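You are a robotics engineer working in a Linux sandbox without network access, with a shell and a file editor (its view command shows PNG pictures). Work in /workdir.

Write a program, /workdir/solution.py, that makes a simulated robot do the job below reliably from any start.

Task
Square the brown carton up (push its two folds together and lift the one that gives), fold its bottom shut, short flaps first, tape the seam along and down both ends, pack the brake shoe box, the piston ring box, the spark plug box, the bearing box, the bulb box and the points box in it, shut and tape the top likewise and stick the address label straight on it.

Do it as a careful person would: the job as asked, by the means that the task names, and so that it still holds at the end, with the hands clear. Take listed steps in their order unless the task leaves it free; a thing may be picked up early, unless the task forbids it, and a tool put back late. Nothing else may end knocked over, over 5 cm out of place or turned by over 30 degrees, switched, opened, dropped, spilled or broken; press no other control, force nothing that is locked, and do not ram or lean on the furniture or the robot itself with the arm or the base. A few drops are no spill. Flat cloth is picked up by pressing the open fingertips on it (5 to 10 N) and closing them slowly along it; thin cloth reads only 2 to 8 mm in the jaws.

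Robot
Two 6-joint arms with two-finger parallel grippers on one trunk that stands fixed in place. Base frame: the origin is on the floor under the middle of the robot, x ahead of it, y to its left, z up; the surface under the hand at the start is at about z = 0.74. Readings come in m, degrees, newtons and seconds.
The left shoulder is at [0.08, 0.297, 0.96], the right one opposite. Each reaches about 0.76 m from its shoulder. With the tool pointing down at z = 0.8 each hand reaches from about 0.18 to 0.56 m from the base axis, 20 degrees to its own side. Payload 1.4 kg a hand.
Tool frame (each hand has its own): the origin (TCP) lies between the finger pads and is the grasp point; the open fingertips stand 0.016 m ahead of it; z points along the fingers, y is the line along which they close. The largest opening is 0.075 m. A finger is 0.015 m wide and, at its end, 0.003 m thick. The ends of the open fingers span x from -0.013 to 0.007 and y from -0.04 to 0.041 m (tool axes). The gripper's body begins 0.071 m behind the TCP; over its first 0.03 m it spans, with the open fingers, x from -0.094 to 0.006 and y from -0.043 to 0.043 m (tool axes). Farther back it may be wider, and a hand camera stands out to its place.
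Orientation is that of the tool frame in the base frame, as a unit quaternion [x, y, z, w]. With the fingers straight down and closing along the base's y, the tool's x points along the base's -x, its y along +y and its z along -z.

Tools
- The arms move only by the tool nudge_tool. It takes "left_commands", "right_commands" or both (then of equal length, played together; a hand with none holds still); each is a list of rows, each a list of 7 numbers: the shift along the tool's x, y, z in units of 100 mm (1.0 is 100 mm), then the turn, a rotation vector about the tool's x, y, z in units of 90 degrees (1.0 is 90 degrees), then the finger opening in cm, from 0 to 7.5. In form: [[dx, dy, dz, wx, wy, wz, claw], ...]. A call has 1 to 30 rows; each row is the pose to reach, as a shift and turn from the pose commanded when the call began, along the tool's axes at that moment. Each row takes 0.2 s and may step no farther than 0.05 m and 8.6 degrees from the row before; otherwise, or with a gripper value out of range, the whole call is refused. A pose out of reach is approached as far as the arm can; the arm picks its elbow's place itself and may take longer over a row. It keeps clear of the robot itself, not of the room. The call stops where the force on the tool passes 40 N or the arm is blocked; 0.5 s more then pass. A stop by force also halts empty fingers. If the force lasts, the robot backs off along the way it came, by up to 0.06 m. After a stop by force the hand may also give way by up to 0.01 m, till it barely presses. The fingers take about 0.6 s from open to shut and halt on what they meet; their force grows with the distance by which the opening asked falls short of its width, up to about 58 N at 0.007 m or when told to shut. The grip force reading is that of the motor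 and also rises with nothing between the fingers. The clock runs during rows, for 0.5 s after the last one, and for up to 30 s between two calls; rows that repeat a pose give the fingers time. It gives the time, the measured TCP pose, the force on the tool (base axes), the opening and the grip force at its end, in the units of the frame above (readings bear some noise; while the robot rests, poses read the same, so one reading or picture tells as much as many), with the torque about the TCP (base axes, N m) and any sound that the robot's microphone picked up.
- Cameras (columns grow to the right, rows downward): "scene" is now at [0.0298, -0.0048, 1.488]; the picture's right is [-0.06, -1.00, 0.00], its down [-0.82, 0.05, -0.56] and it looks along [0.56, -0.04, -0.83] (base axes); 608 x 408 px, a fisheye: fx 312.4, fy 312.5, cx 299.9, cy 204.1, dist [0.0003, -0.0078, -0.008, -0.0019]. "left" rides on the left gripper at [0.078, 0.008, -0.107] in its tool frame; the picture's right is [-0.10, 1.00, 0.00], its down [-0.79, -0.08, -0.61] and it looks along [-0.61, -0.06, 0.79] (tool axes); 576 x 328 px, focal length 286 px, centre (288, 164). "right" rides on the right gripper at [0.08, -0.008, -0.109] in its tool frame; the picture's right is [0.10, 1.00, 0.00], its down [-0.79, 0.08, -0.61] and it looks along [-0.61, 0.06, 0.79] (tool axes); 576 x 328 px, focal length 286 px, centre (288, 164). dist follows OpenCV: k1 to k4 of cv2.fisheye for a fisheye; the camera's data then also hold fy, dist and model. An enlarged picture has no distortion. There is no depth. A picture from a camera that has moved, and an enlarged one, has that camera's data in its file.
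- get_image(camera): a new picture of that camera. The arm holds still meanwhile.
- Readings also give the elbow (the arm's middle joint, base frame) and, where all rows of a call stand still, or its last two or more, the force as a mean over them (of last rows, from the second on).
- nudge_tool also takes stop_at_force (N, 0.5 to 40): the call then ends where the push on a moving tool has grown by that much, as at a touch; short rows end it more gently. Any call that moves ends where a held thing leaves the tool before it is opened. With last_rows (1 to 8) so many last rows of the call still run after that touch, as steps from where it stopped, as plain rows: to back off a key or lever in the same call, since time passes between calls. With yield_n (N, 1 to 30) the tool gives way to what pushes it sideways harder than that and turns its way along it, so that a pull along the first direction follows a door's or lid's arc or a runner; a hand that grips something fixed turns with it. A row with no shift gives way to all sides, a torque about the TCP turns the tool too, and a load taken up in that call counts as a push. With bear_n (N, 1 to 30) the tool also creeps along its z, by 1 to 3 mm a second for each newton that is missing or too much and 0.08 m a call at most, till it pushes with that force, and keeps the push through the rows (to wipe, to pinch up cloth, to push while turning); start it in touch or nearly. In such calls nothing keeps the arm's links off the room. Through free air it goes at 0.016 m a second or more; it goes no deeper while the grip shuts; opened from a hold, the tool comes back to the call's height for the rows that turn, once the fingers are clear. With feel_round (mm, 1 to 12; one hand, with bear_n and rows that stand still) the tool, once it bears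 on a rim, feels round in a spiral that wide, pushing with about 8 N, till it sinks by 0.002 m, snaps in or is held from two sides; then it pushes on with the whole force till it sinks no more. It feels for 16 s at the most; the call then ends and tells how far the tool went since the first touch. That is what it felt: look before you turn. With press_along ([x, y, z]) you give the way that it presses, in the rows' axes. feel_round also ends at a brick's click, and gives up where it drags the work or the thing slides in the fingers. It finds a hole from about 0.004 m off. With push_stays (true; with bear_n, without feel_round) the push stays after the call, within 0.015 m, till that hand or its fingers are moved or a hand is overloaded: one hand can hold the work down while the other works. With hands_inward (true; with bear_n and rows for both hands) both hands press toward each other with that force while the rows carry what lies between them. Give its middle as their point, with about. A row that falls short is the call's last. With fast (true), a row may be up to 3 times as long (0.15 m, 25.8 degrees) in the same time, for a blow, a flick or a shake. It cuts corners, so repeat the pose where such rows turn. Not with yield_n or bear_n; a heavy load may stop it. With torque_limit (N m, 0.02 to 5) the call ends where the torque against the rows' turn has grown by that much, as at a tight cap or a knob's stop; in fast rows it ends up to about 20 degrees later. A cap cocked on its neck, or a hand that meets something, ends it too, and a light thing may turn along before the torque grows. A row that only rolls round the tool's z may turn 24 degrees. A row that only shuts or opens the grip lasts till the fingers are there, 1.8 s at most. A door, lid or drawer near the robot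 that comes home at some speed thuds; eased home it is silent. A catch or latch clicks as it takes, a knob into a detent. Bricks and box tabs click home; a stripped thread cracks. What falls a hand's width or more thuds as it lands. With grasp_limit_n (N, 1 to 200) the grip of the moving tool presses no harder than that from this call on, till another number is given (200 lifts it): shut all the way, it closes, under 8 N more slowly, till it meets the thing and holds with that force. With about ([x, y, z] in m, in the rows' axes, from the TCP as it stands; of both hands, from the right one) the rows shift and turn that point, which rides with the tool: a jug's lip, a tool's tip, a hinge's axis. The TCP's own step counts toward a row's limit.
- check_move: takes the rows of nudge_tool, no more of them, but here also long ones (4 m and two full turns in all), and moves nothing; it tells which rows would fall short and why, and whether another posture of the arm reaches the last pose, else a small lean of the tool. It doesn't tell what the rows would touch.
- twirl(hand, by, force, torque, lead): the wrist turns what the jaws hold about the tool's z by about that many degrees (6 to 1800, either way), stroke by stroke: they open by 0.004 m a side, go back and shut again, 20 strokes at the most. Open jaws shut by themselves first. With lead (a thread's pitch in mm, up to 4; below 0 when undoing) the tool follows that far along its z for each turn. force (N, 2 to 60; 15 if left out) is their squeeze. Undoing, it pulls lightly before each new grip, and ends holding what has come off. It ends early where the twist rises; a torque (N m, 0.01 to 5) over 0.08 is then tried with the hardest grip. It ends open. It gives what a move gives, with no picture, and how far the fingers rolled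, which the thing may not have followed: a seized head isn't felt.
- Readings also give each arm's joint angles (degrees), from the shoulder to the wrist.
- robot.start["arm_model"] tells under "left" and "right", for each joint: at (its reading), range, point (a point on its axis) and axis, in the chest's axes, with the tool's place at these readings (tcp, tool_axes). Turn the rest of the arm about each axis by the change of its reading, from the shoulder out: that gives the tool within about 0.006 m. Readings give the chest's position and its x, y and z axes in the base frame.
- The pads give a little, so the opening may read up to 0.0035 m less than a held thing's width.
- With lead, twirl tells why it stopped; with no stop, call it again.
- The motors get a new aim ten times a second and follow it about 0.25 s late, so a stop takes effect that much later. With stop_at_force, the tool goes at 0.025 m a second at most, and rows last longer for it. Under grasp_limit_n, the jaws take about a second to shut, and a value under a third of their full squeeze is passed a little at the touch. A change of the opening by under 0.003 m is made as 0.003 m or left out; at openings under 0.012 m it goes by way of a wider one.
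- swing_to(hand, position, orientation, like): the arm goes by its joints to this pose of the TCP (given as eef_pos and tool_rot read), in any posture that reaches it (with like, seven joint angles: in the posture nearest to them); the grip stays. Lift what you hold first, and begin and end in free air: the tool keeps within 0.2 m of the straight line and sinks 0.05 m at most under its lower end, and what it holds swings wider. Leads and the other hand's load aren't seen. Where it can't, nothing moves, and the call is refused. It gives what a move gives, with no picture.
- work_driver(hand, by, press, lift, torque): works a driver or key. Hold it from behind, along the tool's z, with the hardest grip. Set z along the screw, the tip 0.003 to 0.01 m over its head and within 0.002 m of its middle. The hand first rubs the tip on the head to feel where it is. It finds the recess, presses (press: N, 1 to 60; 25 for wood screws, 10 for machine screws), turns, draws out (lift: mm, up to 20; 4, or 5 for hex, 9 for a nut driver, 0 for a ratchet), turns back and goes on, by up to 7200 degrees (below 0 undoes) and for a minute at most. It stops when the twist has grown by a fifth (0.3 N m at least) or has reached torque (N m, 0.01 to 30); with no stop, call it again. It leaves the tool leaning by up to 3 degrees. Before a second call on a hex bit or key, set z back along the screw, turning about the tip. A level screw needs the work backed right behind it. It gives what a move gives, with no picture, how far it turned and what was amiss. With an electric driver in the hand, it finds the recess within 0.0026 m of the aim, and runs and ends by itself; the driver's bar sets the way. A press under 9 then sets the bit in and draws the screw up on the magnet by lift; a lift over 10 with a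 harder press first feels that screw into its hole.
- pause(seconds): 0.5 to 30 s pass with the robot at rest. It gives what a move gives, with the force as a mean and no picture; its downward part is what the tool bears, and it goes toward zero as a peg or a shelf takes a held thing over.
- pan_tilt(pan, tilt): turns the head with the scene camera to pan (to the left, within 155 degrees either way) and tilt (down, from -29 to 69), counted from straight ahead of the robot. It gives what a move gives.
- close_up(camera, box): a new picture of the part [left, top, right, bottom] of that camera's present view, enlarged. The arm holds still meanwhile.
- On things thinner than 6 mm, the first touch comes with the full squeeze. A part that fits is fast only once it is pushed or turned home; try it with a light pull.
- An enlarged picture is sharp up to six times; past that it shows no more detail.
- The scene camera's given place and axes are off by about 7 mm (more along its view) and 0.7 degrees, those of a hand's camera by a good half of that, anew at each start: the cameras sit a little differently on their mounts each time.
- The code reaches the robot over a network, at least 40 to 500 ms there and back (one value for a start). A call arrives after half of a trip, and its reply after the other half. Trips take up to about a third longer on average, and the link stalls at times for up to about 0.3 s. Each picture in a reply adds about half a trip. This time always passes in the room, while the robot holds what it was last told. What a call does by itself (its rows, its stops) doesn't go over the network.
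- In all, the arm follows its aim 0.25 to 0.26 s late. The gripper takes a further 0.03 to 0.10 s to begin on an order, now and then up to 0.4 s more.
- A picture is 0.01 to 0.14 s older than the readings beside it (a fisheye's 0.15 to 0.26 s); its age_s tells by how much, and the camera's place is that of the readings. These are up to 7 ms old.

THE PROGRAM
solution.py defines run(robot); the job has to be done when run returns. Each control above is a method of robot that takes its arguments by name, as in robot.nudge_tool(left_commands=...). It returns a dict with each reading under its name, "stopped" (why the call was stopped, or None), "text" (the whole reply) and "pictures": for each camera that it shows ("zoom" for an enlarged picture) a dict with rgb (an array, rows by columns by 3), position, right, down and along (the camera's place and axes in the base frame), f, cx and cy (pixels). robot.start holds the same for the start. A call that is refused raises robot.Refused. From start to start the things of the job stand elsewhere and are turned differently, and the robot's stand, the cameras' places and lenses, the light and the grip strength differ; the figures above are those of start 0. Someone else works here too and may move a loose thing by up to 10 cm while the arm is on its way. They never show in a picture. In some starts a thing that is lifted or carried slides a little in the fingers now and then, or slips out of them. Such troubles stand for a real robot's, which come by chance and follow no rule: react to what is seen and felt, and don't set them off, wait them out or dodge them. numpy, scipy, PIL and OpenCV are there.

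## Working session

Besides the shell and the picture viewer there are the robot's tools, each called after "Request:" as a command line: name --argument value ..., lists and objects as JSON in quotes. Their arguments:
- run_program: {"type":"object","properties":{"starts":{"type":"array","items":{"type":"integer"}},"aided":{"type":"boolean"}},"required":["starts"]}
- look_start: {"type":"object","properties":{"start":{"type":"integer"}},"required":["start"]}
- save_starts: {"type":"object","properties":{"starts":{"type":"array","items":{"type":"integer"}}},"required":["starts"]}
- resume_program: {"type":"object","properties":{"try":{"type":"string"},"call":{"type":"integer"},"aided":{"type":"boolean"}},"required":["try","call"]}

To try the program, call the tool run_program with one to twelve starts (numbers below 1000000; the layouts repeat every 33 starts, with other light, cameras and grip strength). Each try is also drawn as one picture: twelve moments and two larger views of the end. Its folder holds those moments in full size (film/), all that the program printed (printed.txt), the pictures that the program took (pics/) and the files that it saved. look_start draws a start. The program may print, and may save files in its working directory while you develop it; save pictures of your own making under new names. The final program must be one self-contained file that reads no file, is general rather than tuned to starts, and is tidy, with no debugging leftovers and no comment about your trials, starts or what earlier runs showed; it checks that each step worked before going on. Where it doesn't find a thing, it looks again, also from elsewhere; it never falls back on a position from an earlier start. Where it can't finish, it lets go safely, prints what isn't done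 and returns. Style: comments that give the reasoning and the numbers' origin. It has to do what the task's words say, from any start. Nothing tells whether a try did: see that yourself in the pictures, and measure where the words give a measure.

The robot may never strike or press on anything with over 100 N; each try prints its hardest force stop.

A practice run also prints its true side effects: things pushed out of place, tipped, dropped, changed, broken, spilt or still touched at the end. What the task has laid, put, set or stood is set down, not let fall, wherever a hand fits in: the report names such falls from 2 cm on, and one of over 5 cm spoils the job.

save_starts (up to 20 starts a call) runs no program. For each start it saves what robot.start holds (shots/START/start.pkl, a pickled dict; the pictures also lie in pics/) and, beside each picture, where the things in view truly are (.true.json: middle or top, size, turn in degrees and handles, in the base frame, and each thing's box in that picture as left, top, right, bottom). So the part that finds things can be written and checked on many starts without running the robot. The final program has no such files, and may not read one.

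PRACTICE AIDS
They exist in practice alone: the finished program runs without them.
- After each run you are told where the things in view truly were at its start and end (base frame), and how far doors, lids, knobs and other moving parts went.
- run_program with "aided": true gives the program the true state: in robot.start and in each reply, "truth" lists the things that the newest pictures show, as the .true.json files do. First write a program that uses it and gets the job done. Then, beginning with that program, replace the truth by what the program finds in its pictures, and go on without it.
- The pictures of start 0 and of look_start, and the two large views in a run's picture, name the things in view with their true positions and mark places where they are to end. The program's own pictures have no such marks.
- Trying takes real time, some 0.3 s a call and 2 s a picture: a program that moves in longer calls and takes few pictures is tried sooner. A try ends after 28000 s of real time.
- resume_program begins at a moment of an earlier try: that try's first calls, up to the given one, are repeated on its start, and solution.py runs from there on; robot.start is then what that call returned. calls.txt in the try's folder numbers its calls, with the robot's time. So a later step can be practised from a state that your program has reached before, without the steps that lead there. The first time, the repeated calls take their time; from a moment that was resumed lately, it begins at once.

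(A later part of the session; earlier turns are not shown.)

```bash
cd /workdir; cat src/g_boxes.py
```

```text
# ------------------------------------------------------------------------------------------ boxes

@dataclass
class Berth:
    """A box's place in the carton and how it is held for it.

    The hand fits into the carton only upright and in its near half, and its camera stops it 4 cm
    above the floor. So a box is taken by its near end with the fingers tilted forwards: with the
    hand upright again, its far end reaches down to the floor.
    """

    along: float  # where along the carton
    lean: float  # of the hand towards the nearer end wall, to keep its body off it
    floor: float  # the height of what it is put on, above the carton's floor
    tilt: float  # of the fingers when they take it
    depth: float  # of the fingertips below its top
    inset: float  # of the fingertips from its near end


# In the order of packing. The low boxes go to the ends and the stack to the middle, which leaves
# the short flaps room to be bent in past level.
BERTHS = {
    "spark plug box": Berth(-0.077, -18, 0, 20, 0.013, 0.022),
    "points box": Berth(0.075, 18, 0, 20, 0.013, 0.018),
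    "brake shoe box": Berth(-0.032, 0, 0, 10, 0.017, 0.026),
    "bulb box": Berth(0.026, 0, 0, 10, 0.017, 0.02),
    "bearing box": Berth(0, 0, 0.038, 0, 0.013, 0.02),
    "piston ring box": Berth(0, 0, 0.06, 0, 0.011, 0.02),
}
BOX_GRIP = 20  # N: holds the heaviest box by its end, and dents none


def jaws_for(box):
    return min(WIDE, 2 * box.half[1] + 0.026)


def grasps(box, tilts, leans, depth, inset):
    """Fingertip points, tool axes and tilts for gripping a box across its width, from any end."""
    quarters = (0, 90, 180, 270) if box.half[0] == box.half[1] else (0, 180)
    quarter, tilt, lean = grid(quarters, tilts, leans)
    facing = box.axes @ rot(Z, quarter)
    tips = box.centre + facing @ vec(inset - box.half[0], 0, box.half[2] - depth)
    return tips, facing @ rot(X, lean) @ rot(Y, -tilt) @ DOWN, tilt


def grasp_ease(bench, arm, tips, axes, things, jaws):
    return np.minimum(*(bench.ease(arm, tips + up * Z, axes, things, jaws) for up in (0, 0.06)))


def packing_grasp(bench, name, box, things):
    """The left hand's grasp for putting a box in its berth, or None if it lies awkwardly."""
    berth = BERTHS[name]
    tips, axes, tilt = grasps(box, np.arange(-5, min(berth.tilt + 21, 31), 5), [0],
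                              berth.depth, berth.inset)
    ease = grasp_ease(bench, bench.left, tips, axes, things, jaws_for(box))
    best = np.argmax(np.minimum(ease, 1.1) - 0.01 * abs(tilt - berth.tilt))
    return Goal(tips[best], axes[best], jaws_for(box)) if ease[best] > 0.7 else None


def take_box(bench, arm, name, grasp):
    """Grip a box and lift it. Gives the box as it then sits in the hand, in tool axes."""
    rig, box = bench.rig, bench.boxes[name]
    bench.go({arm: grasp.moved(0.07 * Z)})
    seen = bench.eyes.box(name, box, bench.carton)
    if not seen or shifted(box, seen, 0.008, 10, 90):
        bench.rest(arm)
        if shifted(box, bench.see_box(name), 0.004, 5, 90):
            raise Trouble(f"the {name} has moved")
        bench.go({arm: grasp.moved(0.07 * Z)})
    rig.move({arm: grasp.moved(0.03 * Z)}, step=0.015)
    rig.settle(arm)
    rig.move({arm: grasp}, step=0.008, hold=1)
    arm.correct()
    rig.move({arm: grasp}, hold=1)
    rig.grip(arm, 0, BOX_GRIP)
    if not holds(arm, box):
        rig.grip(arm, grasp.jaws)
        raise Trouble(f"the {name} is not in the hand")
    centre = (box.centre - arm.tip) @ arm.axes * (1, 0, 1)  # the jaws centre it
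    held = Block(centre, arm.axes.T @ box.axes, box.half)
    arm.load = Load(held.points())
    del bench.boxes[name]
    rig.move({arm: grasp.moved(0.07 * Z, jaws=0)}, step=0.012)
    return held


def holds(arm, box):
    """The pads give, so the opening reads up to 3.5 mm less than the width."""
    return -0.006 < arm.opening - 2 * box.half[1] < 0.003


def release(bench, arm, opening):
    bench.rig.grip(arm, opening)
    arm.load = None


def carry_box(bench, arm, name, grasp, target):
    """Move a box to another place on the table."""
    box = bench.boxes[name]
    turn = target.axes @ box.axes.T
    goal = Goal(target.centre + turn @ (grasp.tip - box.centre), turn @ grasp.axes, 0)
    take_box(bench, arm, name, grasp)
    bench.go({arm: goal.moved(0.07 * Z)})
    bench.rig.move({arm: goal.moved(0.02 * Z)}, step=0.015)
    bench.rig.settle(arm)
    bench.rig.move({arm: goal.moved(-0.002 * Z)}, step=0.006, hold=1)
    release(bench, arm, grasp.jaws)
    bench.boxes[name] = target
    bench.rig.move({arm: arm.aim.moved(0.07 * Z)})


def draw_box(bench, name):
    """Draw a box that can't be gripped nearer, with the shut fingertips pressed on its top."""
    box = bench.boxes[name]
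    things = bench.things(box)
    top = box.centre + box.half[2] * Z
    options = []
    for arm, turn, length in product(bench.arms, range(-90, 91, 15), (0.05, 0.09, 0.13)):
        out = bearing(top - arm.base)
        way = -length * heading(out + turn)
        swept = np.vstack([replace(box, centre=box.centre + t * way).points() for t in (0.3, 0.6, 1)])
        if swept[:, 0].min() < bench.eyes.edge or min(t.gap(swept).min() for t in things) < 0.008:
            continue
        tilt, roll = grid(range(10, 81, 10), (-90, -45, 0, 45, 90))
        axes = tilted(out, tilt, roll)
        ease = np.minimum(*(bench.ease(arm, top + by, axes, things, 0) for by in (0, way)))
        merit = 4 * np.minimum(ease, 0.6) + 10 * length * cos(turn) - 0.003 * (tilt + abs(roll))
        options.append((merit.max(), arm, way, axes[merit.argmax()]))
    if not options or max(option[0] for option in options) < 0:
        raise Trouble(f"the {name} is out of reach")
    _, arm, way, axes = max(options, key=lambda option: option[0])
    rig, goal = bench.rig, Goal(top, axes, 0)
    bench.go({arm: goal.moved(0.06 * Z)})
    rig.move({arm: goal.moved(0.015 * Z)}, step=0.015)
    rig.settle(arm)
    rig.move({arm: [replace(goal, push=-4 * Z), goal.moved(way, push=-4 * Z), goal.moved(way),
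                    goal.moved(way + 0.06 * Z)]}, step=0.01)
    bench.boxes[name] = replace(box, centre=box.centre + way)


def well_placed(bench, name, box, zone, carton):
    """Whether a box is out of the zone, and can be taken from there with the carton standing so."""
    others = bench.things(bench.boxes[name], bench.carton) + carton.blocks()
    sightline = np.c_[np.linspace(box.centre, bench.eyes.head["position"], 40), np.zeros(40)]
    return (all(part.gap(box.points()).min() > 0 for part in zone)
            and all(part.gap(sightline).min() > 0.01 for part in carton.blocks())
            and packing_grasp(bench, name, box, others) is not None)


def rearrange(bench, name, zone, carton):
    """Move a box to a good place, or else as far towards one as an arm can bring it."""
    box = bench.see_box(name)
    things, jaws = bench.things(box), jaws_for(box)
    bare = bench.eyes.bare(bench.loose())
    ideal = vec(bench.spot[0] - 0.03, 0.4, 0)  # straight ahead of the left arm and beside the carton

    def remoteness(block):
        return norm((block.centre - ideal)[:2])

    spots = [lying(p, p[2], box.half) for p in grid(
        np.arange(bench.eyes.edge + 0.04, 0.66, 0.02), np.arange(0, 0.62, 0.02), range(0, 360, 20)).T]
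    spots.sort(key=lambda s: remoteness(s) + 0.0005 * abs(wrap(yaw_of(s), 180)))
    tips, axes, tilt = grasps(box, range(-10, 46, 11), (-12, 0, 12),
                              min(0.02, 2 * box.half[2] - 0.009), min(0.04, box.half[0]))
    plainness = 0.008 * abs(tilt) + abs(axes[:, 2, 1])  # upright and not leaning is best
    for final, arm in product((True, False), bench.arms):
        here = grasp_ease(bench, arm, tips, axes, things, jaws)
        usable = np.flatnonzero(here > 0.7)
        for spot in spots if len(usable) else ():
            if not final and remoteness(spot) > remoteness(box) - 0.05:
                break
            turn = spot.axes @ box.axes.T
            there = (spot.centre + (tips[usable] - box.centre) @ turn.T, turn @ axes[usable])
            around = replace(spot, half=spot.half + (0.02, 0.03, 0)).points((8, 7, 1))
            if (slack(arm.inverse(*there)).max() < 6 or not bare(around[:, :3])
                    or min(thing.gap(around).min() for thing in things) < 0.005
                    or final and not well_placed(bench, name, spot, zone, carton)):
                continue
            ease = np.minimum(here[usable], grasp_ease(bench, arm, *there, things, jaws))
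            if ease.max() > 0.7:
                best = usable[np.argmax(np.where(ease > 0.7, np.minimum(ease, 1.2), -9)
                                        - plainness[usable])]
                carry_box(bench, arm, name, Goal(tips[best], axes[best], jaws), spot)
                return
    draw_box(bench, name)


def tidy(bench, names, zone, carton):
    """Move those of the named boxes that are in the zone or hard to take, the nearest first."""
    for _ in range(3 * len(names) + 1):
        amiss = [name for name in names
                 if not well_placed(bench, name, bench.boxes[name], zone, carton)]
        if not amiss:
            return
        name = min(amiss, key=lambda n: norm(bench.boxes[n].centre - bench.left.base))
        bench.attempt(rearrange, name, zone, carton)
        bench.rest()
        bench.see_box(name)
    raise Trouble("there is no good place for the " + name)


def packing_place(bench):
    """Where the carton stands for packing: near and a little to the left, for the left hand."""
    return Carton(vec(max(0.39, bench.eyes.edge + 0.075), 0.08, 0), 0, inverted=False)


def squaring_place(bench):
    """Where the flat carton is squared: the right hand needs room between it and the gun."""
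    beside_gun = max(block.corners()[:, 1].max() for block in bench.gun.blocks())
    return Tube(vec(bench.spot[0] + 0.025, max(0.02, beside_gun + 0.3), 0), 0, 0)


def make_room(bench):
    """Clear the boxes from where the carton will be squared and turned."""
    x, y = squaring_place(bench).centre[:2]
    left = max(y + 0.19, packing_place(bench).centre[1] + 0.15)
    zone = [lying((x - 0.01, left - 0.4), 0, vec(0.16, 0.4, 0.05)),
            lying((x + 0.045, y + 0.15), 0, vec(0.06, 0.1, 0.05))]  # the left hand lies low here
    tidy(bench, list(BOXES), zone, packing_place(bench))


def pack_box(bench, name):
    rig, arm, berth = bench.rig, bench.left, BERTHS[name]
    carton = bench.see_carton()
    box = bench.see_box(name)
    grasp = packing_grasp(bench, name, box, bench.things(box))
    if not grasp:
        tidy(bench, [name], [], carton)
        box = bench.boxes[name]
        grasp = packing_grasp(bench, name, box, bench.things(box))
    held = take_box(bench, arm, name, grasp)
    axes = carton.axes @ rot(X, berth.lean) @ rot(Y, 3) @ DOWN
    # The box ends 10 mm from the near wall, and the hand's body as far from the far one.
    resting = TABLE + 2 * CARD + berth.floor - (held.corners() @ axes[2]).min()
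    height = max(resting, 0.785 + 0.0003 * abs(berth.lean))
    inside = Goal(carton.at(-0.038, berth.along, 0) * FLAT + height * Z, axes, 0)
    clear = carton.top + FLAP + 0.015 - (held.corners() @ axes[2]).min()

    def at(z):
        return inside.moved(axes[:, 2] * (z - height) / axes[2, 2])

    bench.approach({arm: at(clear)})
    if holds(arm, box):
        for z in np.linspace(clear, height, 4)[1:]:
            rig.move({arm: at(z)}, step=0.012, turn=4, hold=1)
            arm.correct([X, Y] if z < height + 0.01 else np.eye(3))
    packed = holds(arm, box)
    release(bench, arm, 2 * box.half[1] + 0.007)
    rig.move({arm: at(clear)}, step=0.015)
    bench.rest(arm)
    if not packed:
        raise Trouble(f"the {name} has slipped out of the hand")


def pack(bench):
    for name in BERTHS:
        bench.attempt(slide, packing_place(bench))
        bench.attempt(pack_box, name)
```

```bash
cd /workdir; cat src/h_carton.py
```

```text
# ----------------------------------------------------------------------------------------- carton

def between(start, end, t):
    """A carton part of the way to the place of another."""
    return replace(start, centre=lerp(start.centre, end.centre, t),
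                   yaw=start.yaw + t * (end.yaw - start.yaw))


def both(bench, goal, stages):
    """Paths for both arms, from goal(side, *stage) for each stage; side is 1 for the left."""
    return {arm: [goal(arm.side, *stage) for stage in stages] for arm in bench.arms}


def drag_flat(bench, target):
    """Slide the flat carton under the fingertips of both hands."""
    start = bench.carton

    def goal(side, t, above, force=0):
        tube = between(start, target, t)
        return Goal(tube.at(0, 0.115 * side - 0.075, TABLE + 0.009 + above),
                    tube.axes @ rot(Y, -12) @ rot(X, -20 * side) @ DOWN, 0, -force * Z)

    bench.approach({arm: goal(arm.side, 0, 0.05) for arm in bench.arms})
    bench.rig.move(both(bench, goal, [(0, 0), (0, 0, 3.5), (0.5, 0, 3.5), (1, 0, 3.5)]), step=0.01)
    for arm in bench.arms:
        arm.correct([X, Y], gain=1)  # the hands lag under the table's friction
    bench.rig.move(both(bench, goal, [(1, 0, 3.5)] * 3 + [(1, 0), (1, 0.06)]), step=0.015)
    bench.rest()
    bench.see_carton(between(start, target, 1), start)


def square(bench):
    """Push the two folds together, lift the right one, and bend the carton past square."""
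    rig, tube = bench.rig, bench.see_carton()
    for _ in range(3):
        if tube.rise < 20 and shifted(tube, squaring_place(bench), 0.02, 7):
            drag_flat(bench, squaring_place(bench))
            tube = bench.carton
    fold = 2 * SHORT - CARD  # the right fold swings at this distance about the wall on the table

    def left(gap, above, lean):
        return Goal(tube.at(0, LONG + gap, TABLE + above), tube.axes @ rot(X, -lean) @ DOWN, 0)

    def right(angle, radius, above=0.0):
        lean = np.interp(angle, (0, 45, 118, 135), (15, 42, 42, 25))
        return Goal(tube.at(0, -LONG - radius * cos(angle), TABLE + above + radius * sin(angle)),
                    tube.axes @ rot(X, lean) @ DOWN, 0)

    def move(stages, **options):
        rig.move(dict(zip(bench.arms, map(list, zip(*stages)))), **options)

    bench.approach({bench.left: left(0.017, 0.05, 20), bench.right: right(0, fold + 0.016, 0.05)})
    move([(left(0.017, -0.003, 20), right(0, fold + 0.016, -0.003))], step=0.012, hold=1)
    move([(left(0, -0.002, 20), right(0, fold - 0.003, -0.002))], step=0.005)
    # The right fingertip runs 10 mm inside the fold's arc: it squeezes, then slips under the wall.
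    move([(left(0, np.interp(a, (75, 100), (-0.002, 0.004)), np.interp(a, (0, 60, 100), (20, 44, 58))),
           right(a, np.interp(a, (90, 118), (0.14, 0.135)), 0.002))
          for a in (3, 6, 10, 20, 30, 45, 60, 75, 90, 100, 110, 118)], step=0.008)
    # The creases spring back by about 50 degrees. The left hand gives way for the rest of the bend.
    away = left(0.15, 0.09, 58)
    move([(left(0.1, 0.03, 58), right(120, 0.135)), (away, right(137, 0.125)),
          (away, right(143, 0.125))], step=0.01, hold=8)
    rig.move({bench.right: [right(a, 0.135) for a in (130, 115, 100, 80)]
              + [right(70, 0.15), right(60, 0.19)]}, step=0.012)
    bench.carton = replace(tube, centre=tube.at(0, 0.03, 0), rise=90)
    bench.rest()
    tube = bench.see_carton(bench.carton, replace(tube, rise=45), tube)
    if abs(tube.rise - 90) > 10:
        raise Trouble("the carton is not square")


def pinches(bench, arm, start, end, wall):
    """How easily, and with what tool axes, a hand can push on a wall's middle along the way."""
    towards, tilt, roll = grid(range(-60, 61, 15), range(35, 80, 10), range(-180, 180, 20))
    ease = np.full(len(tilt), np.inf)
    for t in (0, 0.5, 1):
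        carton = between(start, end, t)
        point, normal = on_wall(carton, wall)
        # The hand turns by half as much as the carton.
        axes = tilted(bearing(-normal) + towards + (0.5 - t) * (end.yaw - start.yaw) / 2, tilt, roll)
        things = bench.things(bench.carton) + carton.blocks()
        alive = ease > 0
        ease[alive] = np.minimum(ease[alive], bench.ease(arm, point + 0.012 * normal, axes[alive],
                                                         things, 0))
        if t == 0:
            first = axes
    # Fingers that point at the wall hold by their tips; their backs are slippery.
    merit = np.minimum(ease, 1.2) + 0.7 * cos(towards) * sin(tilt) - 0.0005 * abs(roll)
    return ease[merit.argmax()], first[merit.argmax()]


def on_wall(carton, wall):
    """The point of a wall at which it is pinched, and its outer normal."""
    normal = carton.axes @ SIDES[wall]
    height = TABLE + SHORT if isinstance(carton, Tube) else carton.top - 0.035
    return carton.centre + normal * (LONG if wall % 2 else SHORT) + height * Z, normal


def slide(bench, target):
    """Slide and turn the carton to a place, pinched between the fingertips of both hands."""
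    rig = bench.rig
    for _ in range(8):
        start = bench.see_carton()
        if not shifted(start, target, 0.016, 5):
            return
        aim = replace(target, yaw=start.yaw + wrap(target.yaw - start.yaw, 180))
        strokes = int(abs(aim.yaw - start.yaw) / 40) + 1
        walls = (LEFT_SIDE, RIGHT_SIDE) if isinstance(start, Tube) else range(4)
        plans = []
        for share, wall in product(np.array([1, 0.6, 0.3]) / strokes, walls):
            if on_wall(start, wall)[1][1] > 0 and (not plans or max(p[0] for p in plans) < 0.9):
                end = between(start, aim, share)
                sides = {1: wall, -1: (wall + 2) % 4}
                found = {arm.side: pinches(bench, arm, start, end, sides[arm.side])
                         for arm in bench.arms}
                plans.append((min(ease for ease, _ in found.values()), end, sides, found))
        ease, end, sides, found = max(plans, key=lambda plan: plan[0])
        if ease < 0.3:
            raise Trouble("the carton stands where the hands can't take it")
        force = 8 if not bench.boxes else 5  # more for the packed carton

        def goal(side, t, gap, force=0):
            point, normal = on_wall(between(start, end, t), sides[side])
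            return Goal(point + gap * normal, rot(Z, t * (end.yaw - start.yaw) / 2) @ found[side][1],
                        0, -force * normal)

        bench.approach({arm: goal(arm.side, 0, 0.03) for arm in bench.arms})
        rig.move(both(bench, goal, [(0, 0.001)] + [(t, 0.001, force) for t in np.linspace(0, 1, 5)]),
                 step=0.008, turn=2, hold=1)
        for arm in bench.arms:  # make up for the lag along the walls
            arm.correct([np.cross(Z, on_wall(end, sides[arm.side])[1]), Z], gain=1)
        rig.move(both(bench, goal, [(1, 0.001, force)] * 3 + [(1, 0.001), (1, 0.035)]), step=0.012)
        bench.carton = end
        bench.rest()
    raise Trouble("the carton does not go to its place")


def tumble(bench, back, heights, result):
    """Turn the carton a quarter turn away from the robot.

    Pinched at its ends that far back of its middle and lifted, it swings under its own weight,
    and the hands roll along with it. heights are those of the pinch: at first, at most, at last.
    """
    rig, start = bench.rig, bench.see_carton()
    low, high, last = heights
    point = start.centre - back * start.axes[:, 0]

    def goal(side, t, z, gap, force=0):
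        axes = rot(Z, start.yaw * (1 - t))
        tool = axes @ rot(Y, 43.5 * t - 35) @ rot(X, -45 * side) @ DOWN @ rot(Z, -40 * side)
        return Goal(lerp(point, result.centre, t) + axes @ vec(0, side * (LONG + gap), z), tool, 0,
                    axes @ vec(0, -side * force, force / 15))

    bench.approach({arm: goal(arm.side, 0, low, 0.035) for arm in bench.arms})
    rig.move(both(bench, goal, [(0, low, 0.001), (0, low, 0, 6)]), step=0.008, hold=2)
    rig.move(both(bench, goal, [(t, lerp(low, high, sin(min(90, 135 * t))), 0, 6)
                                for t in np.arange(1, 11) / 10]), step=0.006, turn=3, hold=3)
    rig.move(both(bench, goal, [(1, last - 0.003, 0, 6)]), step=0.007, hold=2)
    rig.move(both(bench, goal, [(1, last, 0.013), (1, last + 0.02, 0.05)]), step=0.01)
    bench.carton = result
    bench.rest()
    if type(bench.see_carton(result, start)) is not type(result):
        raise Trouble("the carton has not turned over")


def stand_on_top(bench):
    """From lying to standing on the edges of its top flaps."""
    tube = bench.see_carton()
    if isinstance(tube, Tube):
        place = replace(tube, centre=bench.spot + 0.025 * X, yaw=0)
        if shifted(tube, replace(place, centre=vec(place.centre[0], tube.centre[1], 0)), 0.03, 12):
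            slide(bench, place)
        y = np.clip(bench.spot[1], *(bench.carton.centre[1] + (-0.04, 0.04)))
        tumble(bench, 0.025, (0.817, 0.935, 0.888), Carton(vec(bench.spot[0], y, 0), 0, inverted=True))


def lay_down(bench):
    carton = bench.see_carton()
    if isinstance(carton, Carton):
        slide(bench, replace(carton, centre=bench.spot + 0.02 * X, yaw=0))
        tumble(bench, 0.038, (0.868, 0.92, 0.855), Tube(bench.spot + 0.02 * X, 0, 90, taped=True))


def stand_upright(bench):
    tube = bench.see_carton()
    if isinstance(tube, Tube):
        if shifted(tube, replace(tube, centre=bench.spot + 0.02 * X, yaw=0), 0.035, 12):
            slide(bench, replace(tube, centre=bench.spot + 0.02 * X, yaw=0))
        tumble(bench, 0.042, (0.82, 0.895, 0.836), Carton(bench.spot + vec(0.01, 0.03, 0), 0, False))


# ------------------------------------------------------------------------------------------ flaps

# Each hand has to come at its flap from outside; these yaws of the carton leave both the reach.
SHORT_FLAPS_YAW, SEAM_YAW, LABEL_YAW = 20, 66, 105


def on_flap(carton, side, angle, radius, axes, force=0):
    """Shut fingers on the outer face of a flap, that far from its hinge, pressing on it."""
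    hinge, flap = carton.flap(side, angle)
    return Goal(hinge + flap @ vec(CARD, 0, radius), axes, 0, -force * flap[:, 0])


def fold_short_flaps(bench):
    """Both at once, so that the pushes cancel. Held at 154 degrees, they spring back to level."""
    slide(bench, replace(bench.carton, centre=bench.spot, yaw=SHORT_FLAPS_YAW))
    rig, carton = bench.rig, bench.carton

    def goal(side, angle, force=0, away=0):
        # The hands come upright as they dip between the long flaps.
        lean = np.interp(angle, (0, 60, 100, 150), (55, 38, 18, 2))
        tilt = np.interp(angle, (0, 100), (-10, 8) if side > 0 else (25, 14))
        axes = carton.axes @ rot(Y, -tilt) @ rot(X, -side * lean) @ DOWN
        pose = on_flap(carton, LEFT_SIDE if side > 0 else RIGHT_SIDE, angle, 0.054, axes, force)
        return pose.moved(carton.axes @ vec(-0.022, 0.06 * side * away, 0.04 * away))

    bench.approach({arm: goal(arm.side, -25) for arm in bench.arms})
    rig.move(both(bench, goal, [(a, 3.5) for a in np.linspace(-15, 154, 10)]))
    rig.pause(4)
    rig.move(both(bench, goal, [(a,) for a in np.linspace(150, 45, 6)] + [(45, 0, 1)]))
    bench.carton = replace(carton, flaps=vec(0, 90, 0, 90))
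    bench.rest()
    if bench.see_carton(bench.carton, carton).flaps[1::2].min() < 55:
        raise Trouble("a short flap has not stayed down")


def break_long_flaps(bench):
    """Start the stiff creases of the long flaps with open jaws: one finger bears on the wall at
    the hinge while the other levers the flap over. The two hands push against each other."""
    rig, carton = bench.rig, bench.carton

    def goal(side, angle, out, above, force=0):
        normal = carton.axes[:, 0] * side
        across = Z * cos(angle) - normal * sin(angle)  # from the lower finger to the upper one
        pointing = -Z * sin(angle) - normal * cos(angle)
        # The hands come in askew, and the left one upside down, to stay within their joints.
        swing, roll = (34, -5) if side > 0 else (15, 1)
        across = rot(pointing, roll) @ across
        lower = carton.at(side * (SHORT + 0.003 + out), 0, above)
        return Goal(lower + 0.039 * across, frame(rot(across, swing) @ pointing, -side * across),
                    WIDE, -force * normal)

    bench.approach({arm: goal(arm.side, 38, 0.075, 0) for arm in bench.arms})
    for stage in ((38, 0.052, -0.004), (38, 0.04, -0.004, 4), (38, 0.02, -0.004, 7),
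                  (38, 0, -0.004, 10), (52, 0, -0.015, 7), (62, 0, -0.015, 6)):
        rig.move(both(bench, goal, [stage]), step=0.008, turn=3)
        for arm in bench.arms:
            arm.correct([Z])
    rig.pause(2.5)
    rig.move(both(bench, goal, [(52, 0, -0.015), (40, 0.01, 0), (38, 0.075, 0.02)]), step=0.015, turn=4)
    bench.carton = replace(carton, flaps=vec(35, 90, 35, 90))


def press_long_flaps(bench):
    """Press both long flaps level for a while; they then rest about half shut."""
    rig, carton = bench.rig, bench.carton

    def goal(side, angle, force=0, away=0):
        first, last = ((-76, 52, -117), (-75, 49, -92)) if side > 0 else ((83, 44, 124), (86, 47, 86))
        axes = rot(Z, carton.yaw - SEAM_YAW) @ tilted(*lerp(first, last, angle / 90))
        pose = on_flap(carton, FAR_SIDE if side > 0 else NEAR_SIDE, angle, 0.05, axes, force)
        return pose.moved(away * (side * carton.axes[:, 0] + 0.4 * Z))

    bench.approach({arm: goal(arm.side, 15, 0, 0.03) for arm in bench.arms})
    rig.move(both(bench, goal, [(a, np.interp(a, (20, 50, 90), (0, 4, 7)))
                                for a in np.linspace(20, 90, 7)]), step=0.012)
    rig.pause(3.5)
    rig.move(both(bench, goal, [(80,), (60,), (40,), (40, 0, 0.07)]))
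    bench.carton = replace(carton, flaps=vec(45, 90, 45, 90))


def fold_long_flaps(bench):
    slide(bench, replace(bench.carton, centre=bench.spot, yaw=SEAM_YAW))
    if bench.carton.flaps[::2].min() < 22:
        break_long_flaps(bench)
        bench.rest()
        if bench.see_carton().flaps[::2].min() < 15:
            raise Trouble("a long flap has not given way")
    press_long_flaps(bench)
    bench.rest()
    # The open hand that is to hold them down spans flaps that are shut by 32 degrees or more.
    if bench.see_carton().flaps[::2].min() < 35:
        raise Trouble("a long flap has sprung back")
```

```bash
cd /workdir; cat src/i_tape.py src/j_label.py src/k_run.py; cat dev/wrap.py dev/mk.py
```

```text
# ------------------------------------------------------------------------------------------- tape

def gun_grasps(gun, reverse, tilts):
    """Fingertip points and tool axes on the handle, from above.

    The gun lies pointing away from the robot, and can only be taken with the hand's body towards
    the roller. To tape, the wrist needs the reverse grasp; so the gun is parked crosswise, where
    both are in reach, and taken anew. With the body over the roll, the hand has to keep back.
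    """
    axes = rot(Y, -np.asarray(tilts, float)) @ DOWN @ rot(Z, 180 * reverse)
    along = [-0.046 if reverse else np.interp(tilt, (0, 25), (-0.066, -0.048)) for tilt in tilts]
    return gun.origin + grid(along, [-0.016], [-0.021]).T @ gun.axes.T, gun.axes @ axes


def gun_ease(bench, gun, reverse, tilts, things):
    tips, axes = gun_grasps(gun, reverse, tilts)
    return np.minimum(*(bench.ease(bench.right, tips + up * Z, axes, things, 0.06) for up in (0, 0.08)))


def parking_place(bench):
    """A place for the gun where both grasps are in reach, out of the carton's way."""
    things = bench.things(bench.gun, bench.carton)
    options = []
    for x, y, yaw in grid(np.arange(bench.eyes.edge + 0.02, bench.eyes.edge + 0.22, 0.015),
                          np.arange(-0.4, -0.12, 0.015), range(-110, -39, 5)).T:
        gun = Gun(vec(x, y, Gun.HEIGHT), rot(Z, yaw))
        spheres = gun.spheres()
        room = min(min(thing.gap(spheres).min() for thing in things),
                   (norm(spheres[:, :2] - bench.spot[:2]) - spheres[:, 3]).min() - 0.14,
                   gun.centre[0] - bench.eyes.edge - 0.04)
        if room > 0:
            home = np.minimum(gun_ease(bench, gun, False, GUN_TILTS, things), 9)
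            ease = min(home[bench.gun_tilt], gun_ease(bench, gun, True, [15], things)[0])
            options.append((min(ease, 1.3) + min(room / 0.03, 1.3) + min(ease, room / 0.02, 1), gun))
    if not options:
        raise Trouble("there is no room to park the tape gun")
    return max(options, key=lambda option: option[0])[1]


GUN_TILTS = np.arange(0, 41, 5)


def take_gun(bench, reverse, tilt):
    rig, arm, gun = bench.rig, bench.right, bench.gun
    (tip,), (axes,) = gun_grasps(gun, reverse, [tilt])
    grasp = Goal(tip, axes, 0.06)
    bench.go({arm: grasp.moved(-0.09 * axes[:, 2])})
    seen = bench.eyes.gun(gun.origin)
    if not seen or shifted(gun, seen, 0.012, 8, 360):
        bench.rest(arm)
        if shifted(gun, bench.see_gun(), 0.005, 3, 360):
            raise Trouble("the tape gun has moved")
        bench.go({arm: grasp.moved(-0.09 * axes[:, 2])})
    rig.move({arm: grasp.moved(-0.04 * axes[:, 2])}, step=0.015)
    rig.settle(arm)
    rig.move({arm: grasp}, step=0.01, hold=1)
    arm.correct()
    rig.move({arm: grasp}, hold=1)
    rig.grip(arm, 0)
    if not holds_gun(arm):
        rig.grip(arm, grasp.jaws)
        raise Trouble("the tape gun is not in the hand")
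    gripped = (gun.at(Gun.GRIP) - arm.tip) @ arm.axes * (1, 0, 1)  # the jaws centre the handle
    hold_gun(bench, Gun(gripped - axes.T @ gun.axes @ Gun.GRIP, axes.T @ gun.axes))
    bench.gun = None
    rig.move({arm: grasp.moved(0.1 * Z, jaws=0)}, step=0.012)


def holds_gun(arm):
    return 0.018 < arm.opening < 0.027  # the handle is 0.025 wide


def hold_gun(bench, held):
    bench.held_gun = held
    bench.right.load = Load(held.spheres(), held.at(Gun.ROLLER), Gun.WEIGHT, held.centre)


def holding(bench, gun):
    """The goal of the right hand that brings the held gun to a pose."""
    axes = gun.axes @ bench.held_gun.axes.T
    return Goal(gun.origin - axes @ bench.held_gun.origin, axes, 0)


def put_gun(bench, place):
    rig, arm, goal = bench.rig, bench.right, holding(bench, place)
    bench.go({arm: goal.moved(0.08 * Z)})
    rig.move({arm: goal.moved(0.025 * Z)}, step=0.015)
    rig.settle(arm)
    rig.move({arm: goal.moved(0.002 * Z)}, step=0.006, hold=1)
    arm.load = replace(arm.load, weight=0)  # the hand sinks until the table bears the gun
    rig.move({arm: goal}, hold=2)
    release(bench, arm, 0.06)
    bench.gun, bench.held_gun = place, None
    rig.move({arm: arm.aim.moved(-0.1 * goal.axes[:, 2])})
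    bench.rest(arm)


def move_gun(bench, place=None):
    """Carry the gun to its parking place, or to the given one, with the hand's body over the roll."""
    gun = bench.see_gun()
    things = bench.things(gun)
    ease = gun_ease(bench, gun, False, GUN_TILTS, things)
    if place:
        ease = np.minimum(ease, gun_ease(bench, place, False, GUN_TILTS, things))
    bench.gun_tilt = np.argmax(np.minimum(ease, 1) - 0.005 * abs(GUN_TILTS - 20))
    if not place:
        place = bench.gun_park = parking_place(bench)
    take_gun(bench, False, GUN_TILTS[bench.gun_tilt])
    bench.gun_home = bench.gun_home or gun
    put_gun(bench, place)
    if shifted(place, bench.see_gun(), 0.025, 12, 360):
        raise Trouble("the tape gun is not where it was put")


def lay_tape(bench):
    """Run the tape up the far end wall, along the seam and down the near one, and cut it."""
    rig, left, right = bench.rig, bench.left, bench.right
    carton = bench.see_carton()
    across, ahead = carton.axes[:, 0], carton.axes[:, 1]
    reach = Gun.ROLLER_RADIUS + CARD / 2  # from the fold lines to the roller's axle

    def gun_goal(along, above, lean):
        """The gun stands on its roller, with the handle leaning forwards."""
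        axes = carton.axes @ rot(X, -lean) @ np.column_stack([-Z, -Y, -X])
        return holding(bench, Gun(carton.at(0, along, above) - axes @ Gun.ROLLER, axes))

    def roll(along, above, lean, forward=0, down=0, step=0.006, hold=0):
        """Move the roller, pushing so; gives where along and how far above the top it has got."""
        goal = replace(gun_goal(along, above, lean), push=forward * ahead - down * Z)
        rig.move({right: goal}, step=step, turn=3, hold=hold)
        right.correct([across] + [ahead] * (not forward) + [Z] * (not down), gain=0.5)
        return ((right.contact() - carton.at(0, 0, 0)) @ carton.axes)[1:]

    def straddle(along, above, jaws, force=0):
        return Goal(carton.at(0, along, 0.003 + above), carton.axes @ tilted(-90, 42, 0), jaws,
                    -force * Z)

    def steady(out, above, force=0):
        axes = rot(Z, carton.yaw - SEAM_YAW) @ tilted(-85, 49, -118)
        return Goal(carton.at(0.052 + out, 0.03, 0.003 + above), axes, 0, -force * Z)

    bench.go({right: gun_goal(-LONG - 0.07, -0.03, 0)})
    rig.settle(right)
    if not holds_gun(right):
        raise Trouble("the tape gun has slipped out of the hand")
    hold_gun(bench, bench.eyes.seek("the tape gun", bench.eyes.held_gun, right, bench.held_gun))
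    # The open left hand straddles the seam and presses both long flaps shut.
    bench.approach({left: straddle(0.06, 0.08, WIDE)})
    rig.move({left: [straddle(0.06, 0.05, WIDE), straddle(0.06, 0, WIDE, 10)]}, step=0.008, hold=2)
    rig.move({left: straddle(0.06, 0, 0.035, 13)}, hold=5)
    carton = bench.carton = replace(carton, flaps=np.full(4, 90.0))

    rig.heard.clear()
    roll(-LONG - 0.035, -0.05, 0, step=0.015, hold=1)
    roll(-LONG - reach - 0.004, -0.05, 0)
    wall = roll(-LONG - reach, -0.05, 0, forward=5, hold=3)[0]
    along, above = roll(wall, -0.015, 0, forward=4)
    for height in np.arange(-0.011, 0.035, 0.004):  # up in small steps until the wall gives out
        if along < wall + 0.006:
            along, above = roll(wall, height, 0, forward=3)
    along = roll(max(along, wall + 0.015), above, 0, forward=1, down=2)[0]
    roll(max(along, wall + 0.025), reach, 0, down=4)
    for along in (-0.07, -0.035, 0):
        roll(along, reach, np.interp(along, (-0.1, 0), (0, 5)), down=4)
    # The tape now holds the flaps; the left hand moves aside and holds the carton instead.
    rig.move({left: [straddle(0.06, 0, 0.035), straddle(0.11, 0.04, 0.035)]}, step=0.012)
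    rig.move({left: straddle(0.11, 0.04, 0).moved(0.08 * across)})
    bench.go({left: steady(0.02, 0.04)})
    rig.move({left: [steady(0, 0), steady(0, 0, 16)]}, step=0.008)
    # The handle leans ever farther forwards, so that the roller can reach down the near wall.
    for along in np.arange(0.015, 0.091, 0.015):
        top = roll(along, reach, 5 + 450 * along, down=5.5)[1]
    # Pressed on the corner the roller would stick, so it goes round it free.
    for along, above in ((0.094, 0.002), (LONG + reach + 0.008, 0.002),
                         (LONG + reach + 0.008, -0.026), (LONG + reach + 0.003, -0.026)):
        roll(along, top + above, 48)
    roll(LONG + reach, top - 0.026, 48, forward=-5.5, hold=1)
    for above in np.arange(0.036, 0.081, 0.011):
        roll(LONG + reach, top - above, 48, forward=-5.5, step=0.004)
    # Drawn away from the wall and raised, the gun brings its blade onto the tape.
    for away in np.arange(0.004, 0.13, 0.02):
        roll(LONG + reach + away, -0.06 + 0.3 * away, 48 - 300 * away)
    rig.move({left: [steady(0, 0.005), steady(0.06, 0.05)]}, step=0.012)
    roll(LONG + 0.1, 0.06, 10, step=0.02)
    bench.rest(left)


def tape(bench):
    slide(bench, replace(bench.carton, centre=bench.spot, yaw=SEAM_YAW))
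    if not bench.held_gun:
        if not bench.gun_park or shifted(bench.gun_park, bench.see_gun(), 0.025, 12, 360):
            move_gun(bench)
        take_gun(bench, True, 15)
    lay_tape(bench)
    put_gun(bench, bench.gun_park)
    if bench.see_carton().flaps.min() < 70:
        raise Trouble("the tape does not hold the flaps")


def return_gun(bench):
    if shifted(bench.gun_home, bench.see_gun(), 0.025, 12, 360):
        move_gun(bench, bench.gun_home)


# ------------------------------------------------------------------------------------------ label

LABEL_INSET = 0.04  # from the label's middle to the fingertips, on its free end


def label_axes(yaw, swing):
    """Jaws above and below a level label, the fingers dipping by 30 degrees and swung aside."""
    return rot(Z, yaw) @ rot(Y, 30) @ rot(Z, swing) @ frame(X, Z)


def take_label(bench):
    """Pinch the end that overhangs the feeder and draw the label off. Gives the hand's swing."""
    rig, arm, eyes = bench.rig, bench.right, bench.eyes
    label = bench.label = eyes.seek("the label", eyes.label, bench.label.centre, LABEL_HEIGHT)
    inwards = label.axes[:, 0]
    tip = label.centre - LABEL_INSET * inwards
    things = [thing for thing in bench.things() if thing is not bench.fixtures[-1]]
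    swings = np.arange(-45, 11, 5.0)
    axes = label_axes(yaw_of(label), swings)
    ease = np.min([bench.ease(arm, tip + by, axes, things, 0.03) for by in
                   (0, -0.05 * inwards, 0.12 * Z - 0.1 * inwards)], 0)
    best = np.argmax(np.minimum(ease, 2) - 0.02 * abs(swings))
    grasp = Goal(tip, axes[best], 0.022)
    bench.go({arm: grasp.moved(0.06 * Z - 0.05 * inwards, jaws=0.03)})
    rig.move({arm: grasp.moved(-0.045 * inwards, jaws=0.03)}, step=0.015)
    rig.settle(arm)
    rig.move({arm: grasp}, step=0.008, hold=1)
    arm.correct()
    rig.move({arm: grasp}, hold=1)
    rig.grip(arm, 0, 20)
    rig.move({arm: arm.aim.moved(0.12 * Z - 0.1 * inwards)}, step=0.008)
    hanging = Block(0.035 * Z, np.eye(3), vec(0.04, 0.025, 0.055))
    arm.load = Load(hanging.points())
    return swings[best]


def stick_label(bench):
    """Lay the label on the top, its long side along the seam, and press it on."""
    rig, left, right = bench.rig, bench.left, bench.right
    slide(bench, replace(bench.carton, centre=bench.spot, yaw=LABEL_YAW))
    swing = take_label(bench)
    bench.rest(right)
    carton = bench.see_carton()

    def place(ahead, above):
        return carton.at(-0.028, -ahead, above)

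    def lay(ahead, above, jaws=0):
        return Goal(place(ahead, above), label_axes(carton.yaw - 90, swing), jaws)

    def press(ahead, above, force=0):
        return Goal(place(ahead, above), tilted(-45, 45, -60), 0, -force * Z)

    bench.approach({right: lay(-0.025, 0.095)})
    # The free end droops and touches first; the hand comes down along the arc of the paper.
    rig.move({right: [lay(-0.025, 0.07), lay(-0.035, 0.05), lay(-0.045, 0.025), lay(-0.05, 0.01)]},
             step=0.008, hold=1)
    right.load = None
    bench.go({left: press(0.035, 0.05)})
    rig.move({left: [press(0.035, 0.003), press(0.035, 0.003, 5)]}, step=0.01, hold=2)
    rig.grip(right, 0.01)
    rig.move({right: lay(-0.085, 0.014, 0.01)}, step=0.005)
    rig.move({right: lay(-0.15, 0.05, 0.01)}, step=0.012)
    bench.rest(right)
    # Wiping would drag the label along, so it is pressed on spot by spot.
    rig.move({left: [press(0.035, 0.003), press(0.035, 0.02)]}, step=0.01)
    for ahead in (0, -0.04):
        rig.move({left: [press(ahead, 0.02), press(ahead, 0.003), press(ahead, 0.003, 6)]},
                 step=0.01, hold=2)
        rig.move({left: [press(ahead, 0.003), press(ahead, 0.02)]}, step=0.01)
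    rig.move({left: left.aim.moved(0.04 * Z)})
    bench.rest()
    label = bench.eyes.seek("the label", bench.eyes.label, place(0, 0), carton.top + CARD)
    if abs(wrap(yaw_of(label) - bench.see_carton().yaw, 90)) > 8:
        print("The label is not straight.")


# -------------------------------------------------------------------------------------------- job

STEPS = (
    ("looking over the table", get_ready),
    ("making room", make_room),
    ("squaring the carton", square),
    ("standing it on its top", stand_on_top),
    ("folding the short bottom flaps", fold_short_flaps),
    ("folding the long bottom flaps", fold_long_flaps),
    ("taping the bottom", tape),
    ("laying the carton down", lay_down),
    ("standing it upright", stand_upright),
    ("packing the boxes", pack),
    ("folding the short top flaps", fold_short_flaps),
    ("folding the long top flaps", fold_long_flaps),
    ("taping the top", tape),
    ("sticking on the label", stick_label),
    ("putting the tape gun back", return_gun),
)


def run(robot):
    bench = Bench(robot)
    for number, (_, step) in enumerate(STEPS):
        try:
            bench.attempt(step)
        except Trouble as trouble:
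            print(f"Stopped: {trouble}. Not done:", ", ".join(what for what, _ in STEPS[number:]))
            return
    print("Done.")


# ================================================================ development wrapper
import pickle, base64, zlib, time, traceback
np.set_printoptions(precision=3, suppress=True, linewidth=220)
class D: n = 0; t = 0; truth = {}; fresh = {}; log = open('log.txt', 'w', buffering=1); views = []; rec = open('eyes.pkl', 'wb'); bench = None; last = None
def note(*a): print('%3d %6.1f' % (D.n, D.t), *a, file=D.log)
def freeze(o):
    if isinstance(o, Arm) and freeze.deep: return ('@arm', o.name)
    if type(o).__name__ in ('Goal', 'Load', 'Block', 'Tube', 'Carton', 'Gun'): return ('@', type(o).__name__, freeze(vars(o)))
    if isinstance(o, dict): return {k: freeze(v) for k, v in o.items()}
    if isinstance(o, (list, tuple)): return [freeze(v) for v in o]
    return o
freeze.deep = True
def thaw(o):
    if isinstance(o, tuple) and o[0] == '@': return globals()[o[1]](**thaw(o[2]))
    if isinstance(o, dict): return {k: thaw(v) for k, v in o.items()}
    if isinstance(o, list): return [thaw(v) for v in o]
    return o
def parts_of(b): return {'bench': b, 'eyes': b.eyes, 'left': b.left, 'right': b.right}
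def snapshot(b): return {k: freeze({n: v for n, v in vars(o).items() if n not in ('rig', 'eyes', 'left', 'right', 'arms', 'head')}) for k, o in parts_of(b).items()}
class Proxy:
    def __init__(s, r): s.r = r; s.start = r.start; s.Refused = r.Refused
    def __getattr__(s, name):
        def call(**k):
            rep = getattr(s.r, name)(**k); D.n += 1; D.t = rep.get('t', D.t); D.last = rep
            D.fresh = {t['name']: t for t in rep.get('truth') or []}; D.truth.update(D.fresh)
            x = [l for l in rep['text'].split('\n') if l.startswith(('heard', 'stopped')) or 'reach' in l]
            if rep['stopped'] or x: note('   !', rep['stopped'] or '', *[l[:150] for l in x])
            return rep
        return call
def true_carton():
    T = D.truth; t = T.get('brown carton')
    if not t: return ''
    o = 'T%s y%d t%d' % (np.array(t['centre']), wrap(t['yaw'] + 90 - 45, 180) + 45, t['tilt'])
    if t['tilt'] > 80:
        y = t['yaw'] + 90; c = vec(*t['centre']) + heading(y) * SHORT; o = 'T%s y%d t%d' % (c, wrap(y - 45, 180) + 45, t['tilt'])
    return o + ' ' + ' '.join(''.join(w[0] for w in n.split()[2:]) + '=%.0f' % v['now'] for n, v in sorted(T.items()) if n.startswith('brown carton') and 'now' in v and abs(v['now']) > 3 and (n.endswith('flap') or 'right' in n))
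def overlay(v, parts, name):
    im = cv2.resize(v.picture['rgb'], v.shape[::-1], interpolation=cv2.INTER_AREA)[..., ::-1].copy()
    im[v.hidden] = im[v.hidden] // 2 + np.uint8([60, 0, 0])
    for p in parts: cv2.drawContours(im, cv2.findContours(v.draw([p]), 0, 1)[0], -1, (0, 255, 0))
    cv2.imwrite('o%03d_%s.jpg' % (D.n, name), im)
def watch(cls, name, after):
    f = getattr(cls, name)
    def g(s, *a, **k):
        D.views = []; r = f(s, *a, **k)
        try:
            after(s, r, *a)
            pickle.dump(dict(n=D.n, name=name, args=freeze(a), result=freeze(r) if name != 'fingertip' else None, views=[v[:2] for v in D.views], state=snapshot(D.bench), truth=dict(D.truth)), D.rec); D.rec.flush()
        except Exception: note(traceback.format_exc())
        return r
    setattr(cls, name, g)
_view = Eyes.view
def view(s, *a, **k):
    v = _view(s, *a, **k); D.views.append((D.n, np.packbits(v.hidden), v)); return v
Eyes.view = view
def a_carton(s, r, g, *a):
    note('carton', r and '%s %s' % (type(r).__name__, r.numbers().round(3)), true_carton()); overlay(D.views[-1][2], (r or g[0]).parts(), 'carton')
def err(r, n, turn=0, period=180):
    t = D.truth.get(n)
    if not r or not t: return r and (r.centre, round(yaw_of(r)))
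    c = r.origin if isinstance(r, Gun) else r.centre
    return '%s y%.0f err %s %.0f%s' % (c, yaw_of(r), ((c - t['centre']) * 1e3).round(), wrap(yaw_of(r) - t['yaw'] - turn, period), ' tilt %d' % t['tilt'] if t['tilt'] else '')
def a_box(s, r, n, g, c): note(n, err(r, n, 0, 90)); (r or overlay(D.views[-1][2], g.parts(), 'box'))
def a_gun(s, r, *a): note('gun', err(r, 'red tape gun', 0, 360)); overlay(D.views[-1][2], r.parts() if r else [], 'gun')
def a_label(s, r, *a): note('label', err(r, 'address label', 90)); overlay(D.views[-1][2], r.parts() if r else [], 'label')
def world(arm, g): return Gun(arm.tip + arm.axes @ g.origin, arm.axes @ g.axes)
def a_held(s, r, arm, h):
    t = D.fresh.get('red tape gun'); w = world(arm, r or h)
    note('held gun', bool(r), 'roller moved', ((w.at(Gun.ROLLER) - world(arm, h).at(Gun.ROLLER)) * 1e3).round(), t and ('origin err', ((w.origin - t['centre']) * 1e3).round(), 'handle err', ((w.at(vec(-.094, -.016, 0)) - t['handles'][0]) * 1e3).round()))
    overlay(D.views[-1][2], w.parts(), 'held')
watch(Eyes, 'carton', a_carton); watch(Eyes, 'box', a_box); watch(Eyes, 'gun', a_gun); watch(Eyes, 'label', a_label); watch(Eyes, 'held_gun', a_held)
watch(Eyes, 'fingertip', lambda s, r, arm: note('tip', arm.name, arm.tip, r and ((r[1] - r[0].project(arm.tip)) / r[0].scale(arm.tip) * 1e3).round(1)))
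_move = Rig.move
def move(s, paths, *a, **k):
    try: _move(s, paths, *a, **k)
    finally:
        note('    ', *['%s %s e%s r%.0f%s o%.1f' % (arm.name[0], arm.contact(), ((arm.contact() - arm.contact(arm.aim)) * 1e3).round().astype(int), norm(turn_between(arm.axes, arm.aim.axes)), ' F%.0f' % norm(arm.aim.push) if arm.aim.push.any() else '', arm.opening * 1e3) for arm in paths], '| ' + true_carton() if 'brown carton' in D.fresh else '')
Rig.move = move
_print = print
def print(*a, **k):
    if 'file' not in k: note('PRINT', *a)
    _print(*a, **k)
def traced(name):
    f = globals()[name]
    def g(*a, **k):
        note('>', name, *[x for x in a[1:] if isinstance(x, (str, bool))]); return f(*a, **k)
    globals()[name] = g
for _n in 'calibrate rearrange carry_box draw_box take_box pack_box drag_flat slide tumble break_long_flaps press_long_flaps take_gun put_gun lay_tape take_label'.split(): traced(_n)
def staged(k, what, step):
    def g(b):
        if k < FIRST: return
        if k >= LAST: raise SystemExit
        pickle.dump((D.n, snapshot(b)), open('ck%02d.pkl' % k, 'ab')); note('=====', k, what, 'real %.0f' % (time.time() - T0))
        if k == 1: note('mount', b.eyes.mount * [1e3, 1e3, 1e3, 1, 1, 1], [(a.offsets, a.shift * 1e3) for a in b.arms], b.eyes.edge, b.eyes.wall, b.spot)
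        return step(b)
    return what, g
T0 = time.time(); STEPS = tuple(staged(k, *s) for k, s in enumerate(STEPS))
_init = Bench.__init__
def init(s, robot):
    _init(s, robot); D.bench = s
    if STATE:
        D.n, st = pickle.loads(zlib.decompress(base64.b64decode(STATE)))
        for k, o in parts_of(s).items(): vars(o).update(thaw(st[k]))
        s.eyes.pan = None; s.eyes.turn(0)
Bench.__init__ = init
_run = run
def run(robot):
    try: _run(Proxy(robot))
    except SystemExit: pass
    finally: note('END real %.0f' % (time.time() - T0)); _print('calls', D.n, 't', D.t, 'real %.0f' % (time.time() - T0))
"""mk.py [last] [run first]: build solution.py with the wrapper; 'final' builds it plain"""
import sys,glob,pickle,zlib,base64
src=''.join(open(f).read() for f in sorted(glob.glob('/workdir/src/[a-w]_*.py'))); a=sys.argv[1:]
if a[:1]!=['final']:
    last=int(a[0]) if a else 99; first=0; st=None
    if len(a)>1:
        first=int(a[2]); ck=pickle.load(open(f'/workdir/runs/{a[1]}/ck{first:02d}.pkl','rb')); st=base64.b64encode(zlib.compress(pickle.dumps(ck))).decode(); print('resume at call',ck[0])
    src+=f'\nFIRST,LAST,STATE={first},{last},{st!r}\n'+open('/workdir/dev/wrap.py').read()
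open('/workdir/solution.py','w').write(src); compile(src,'s','exec')
```

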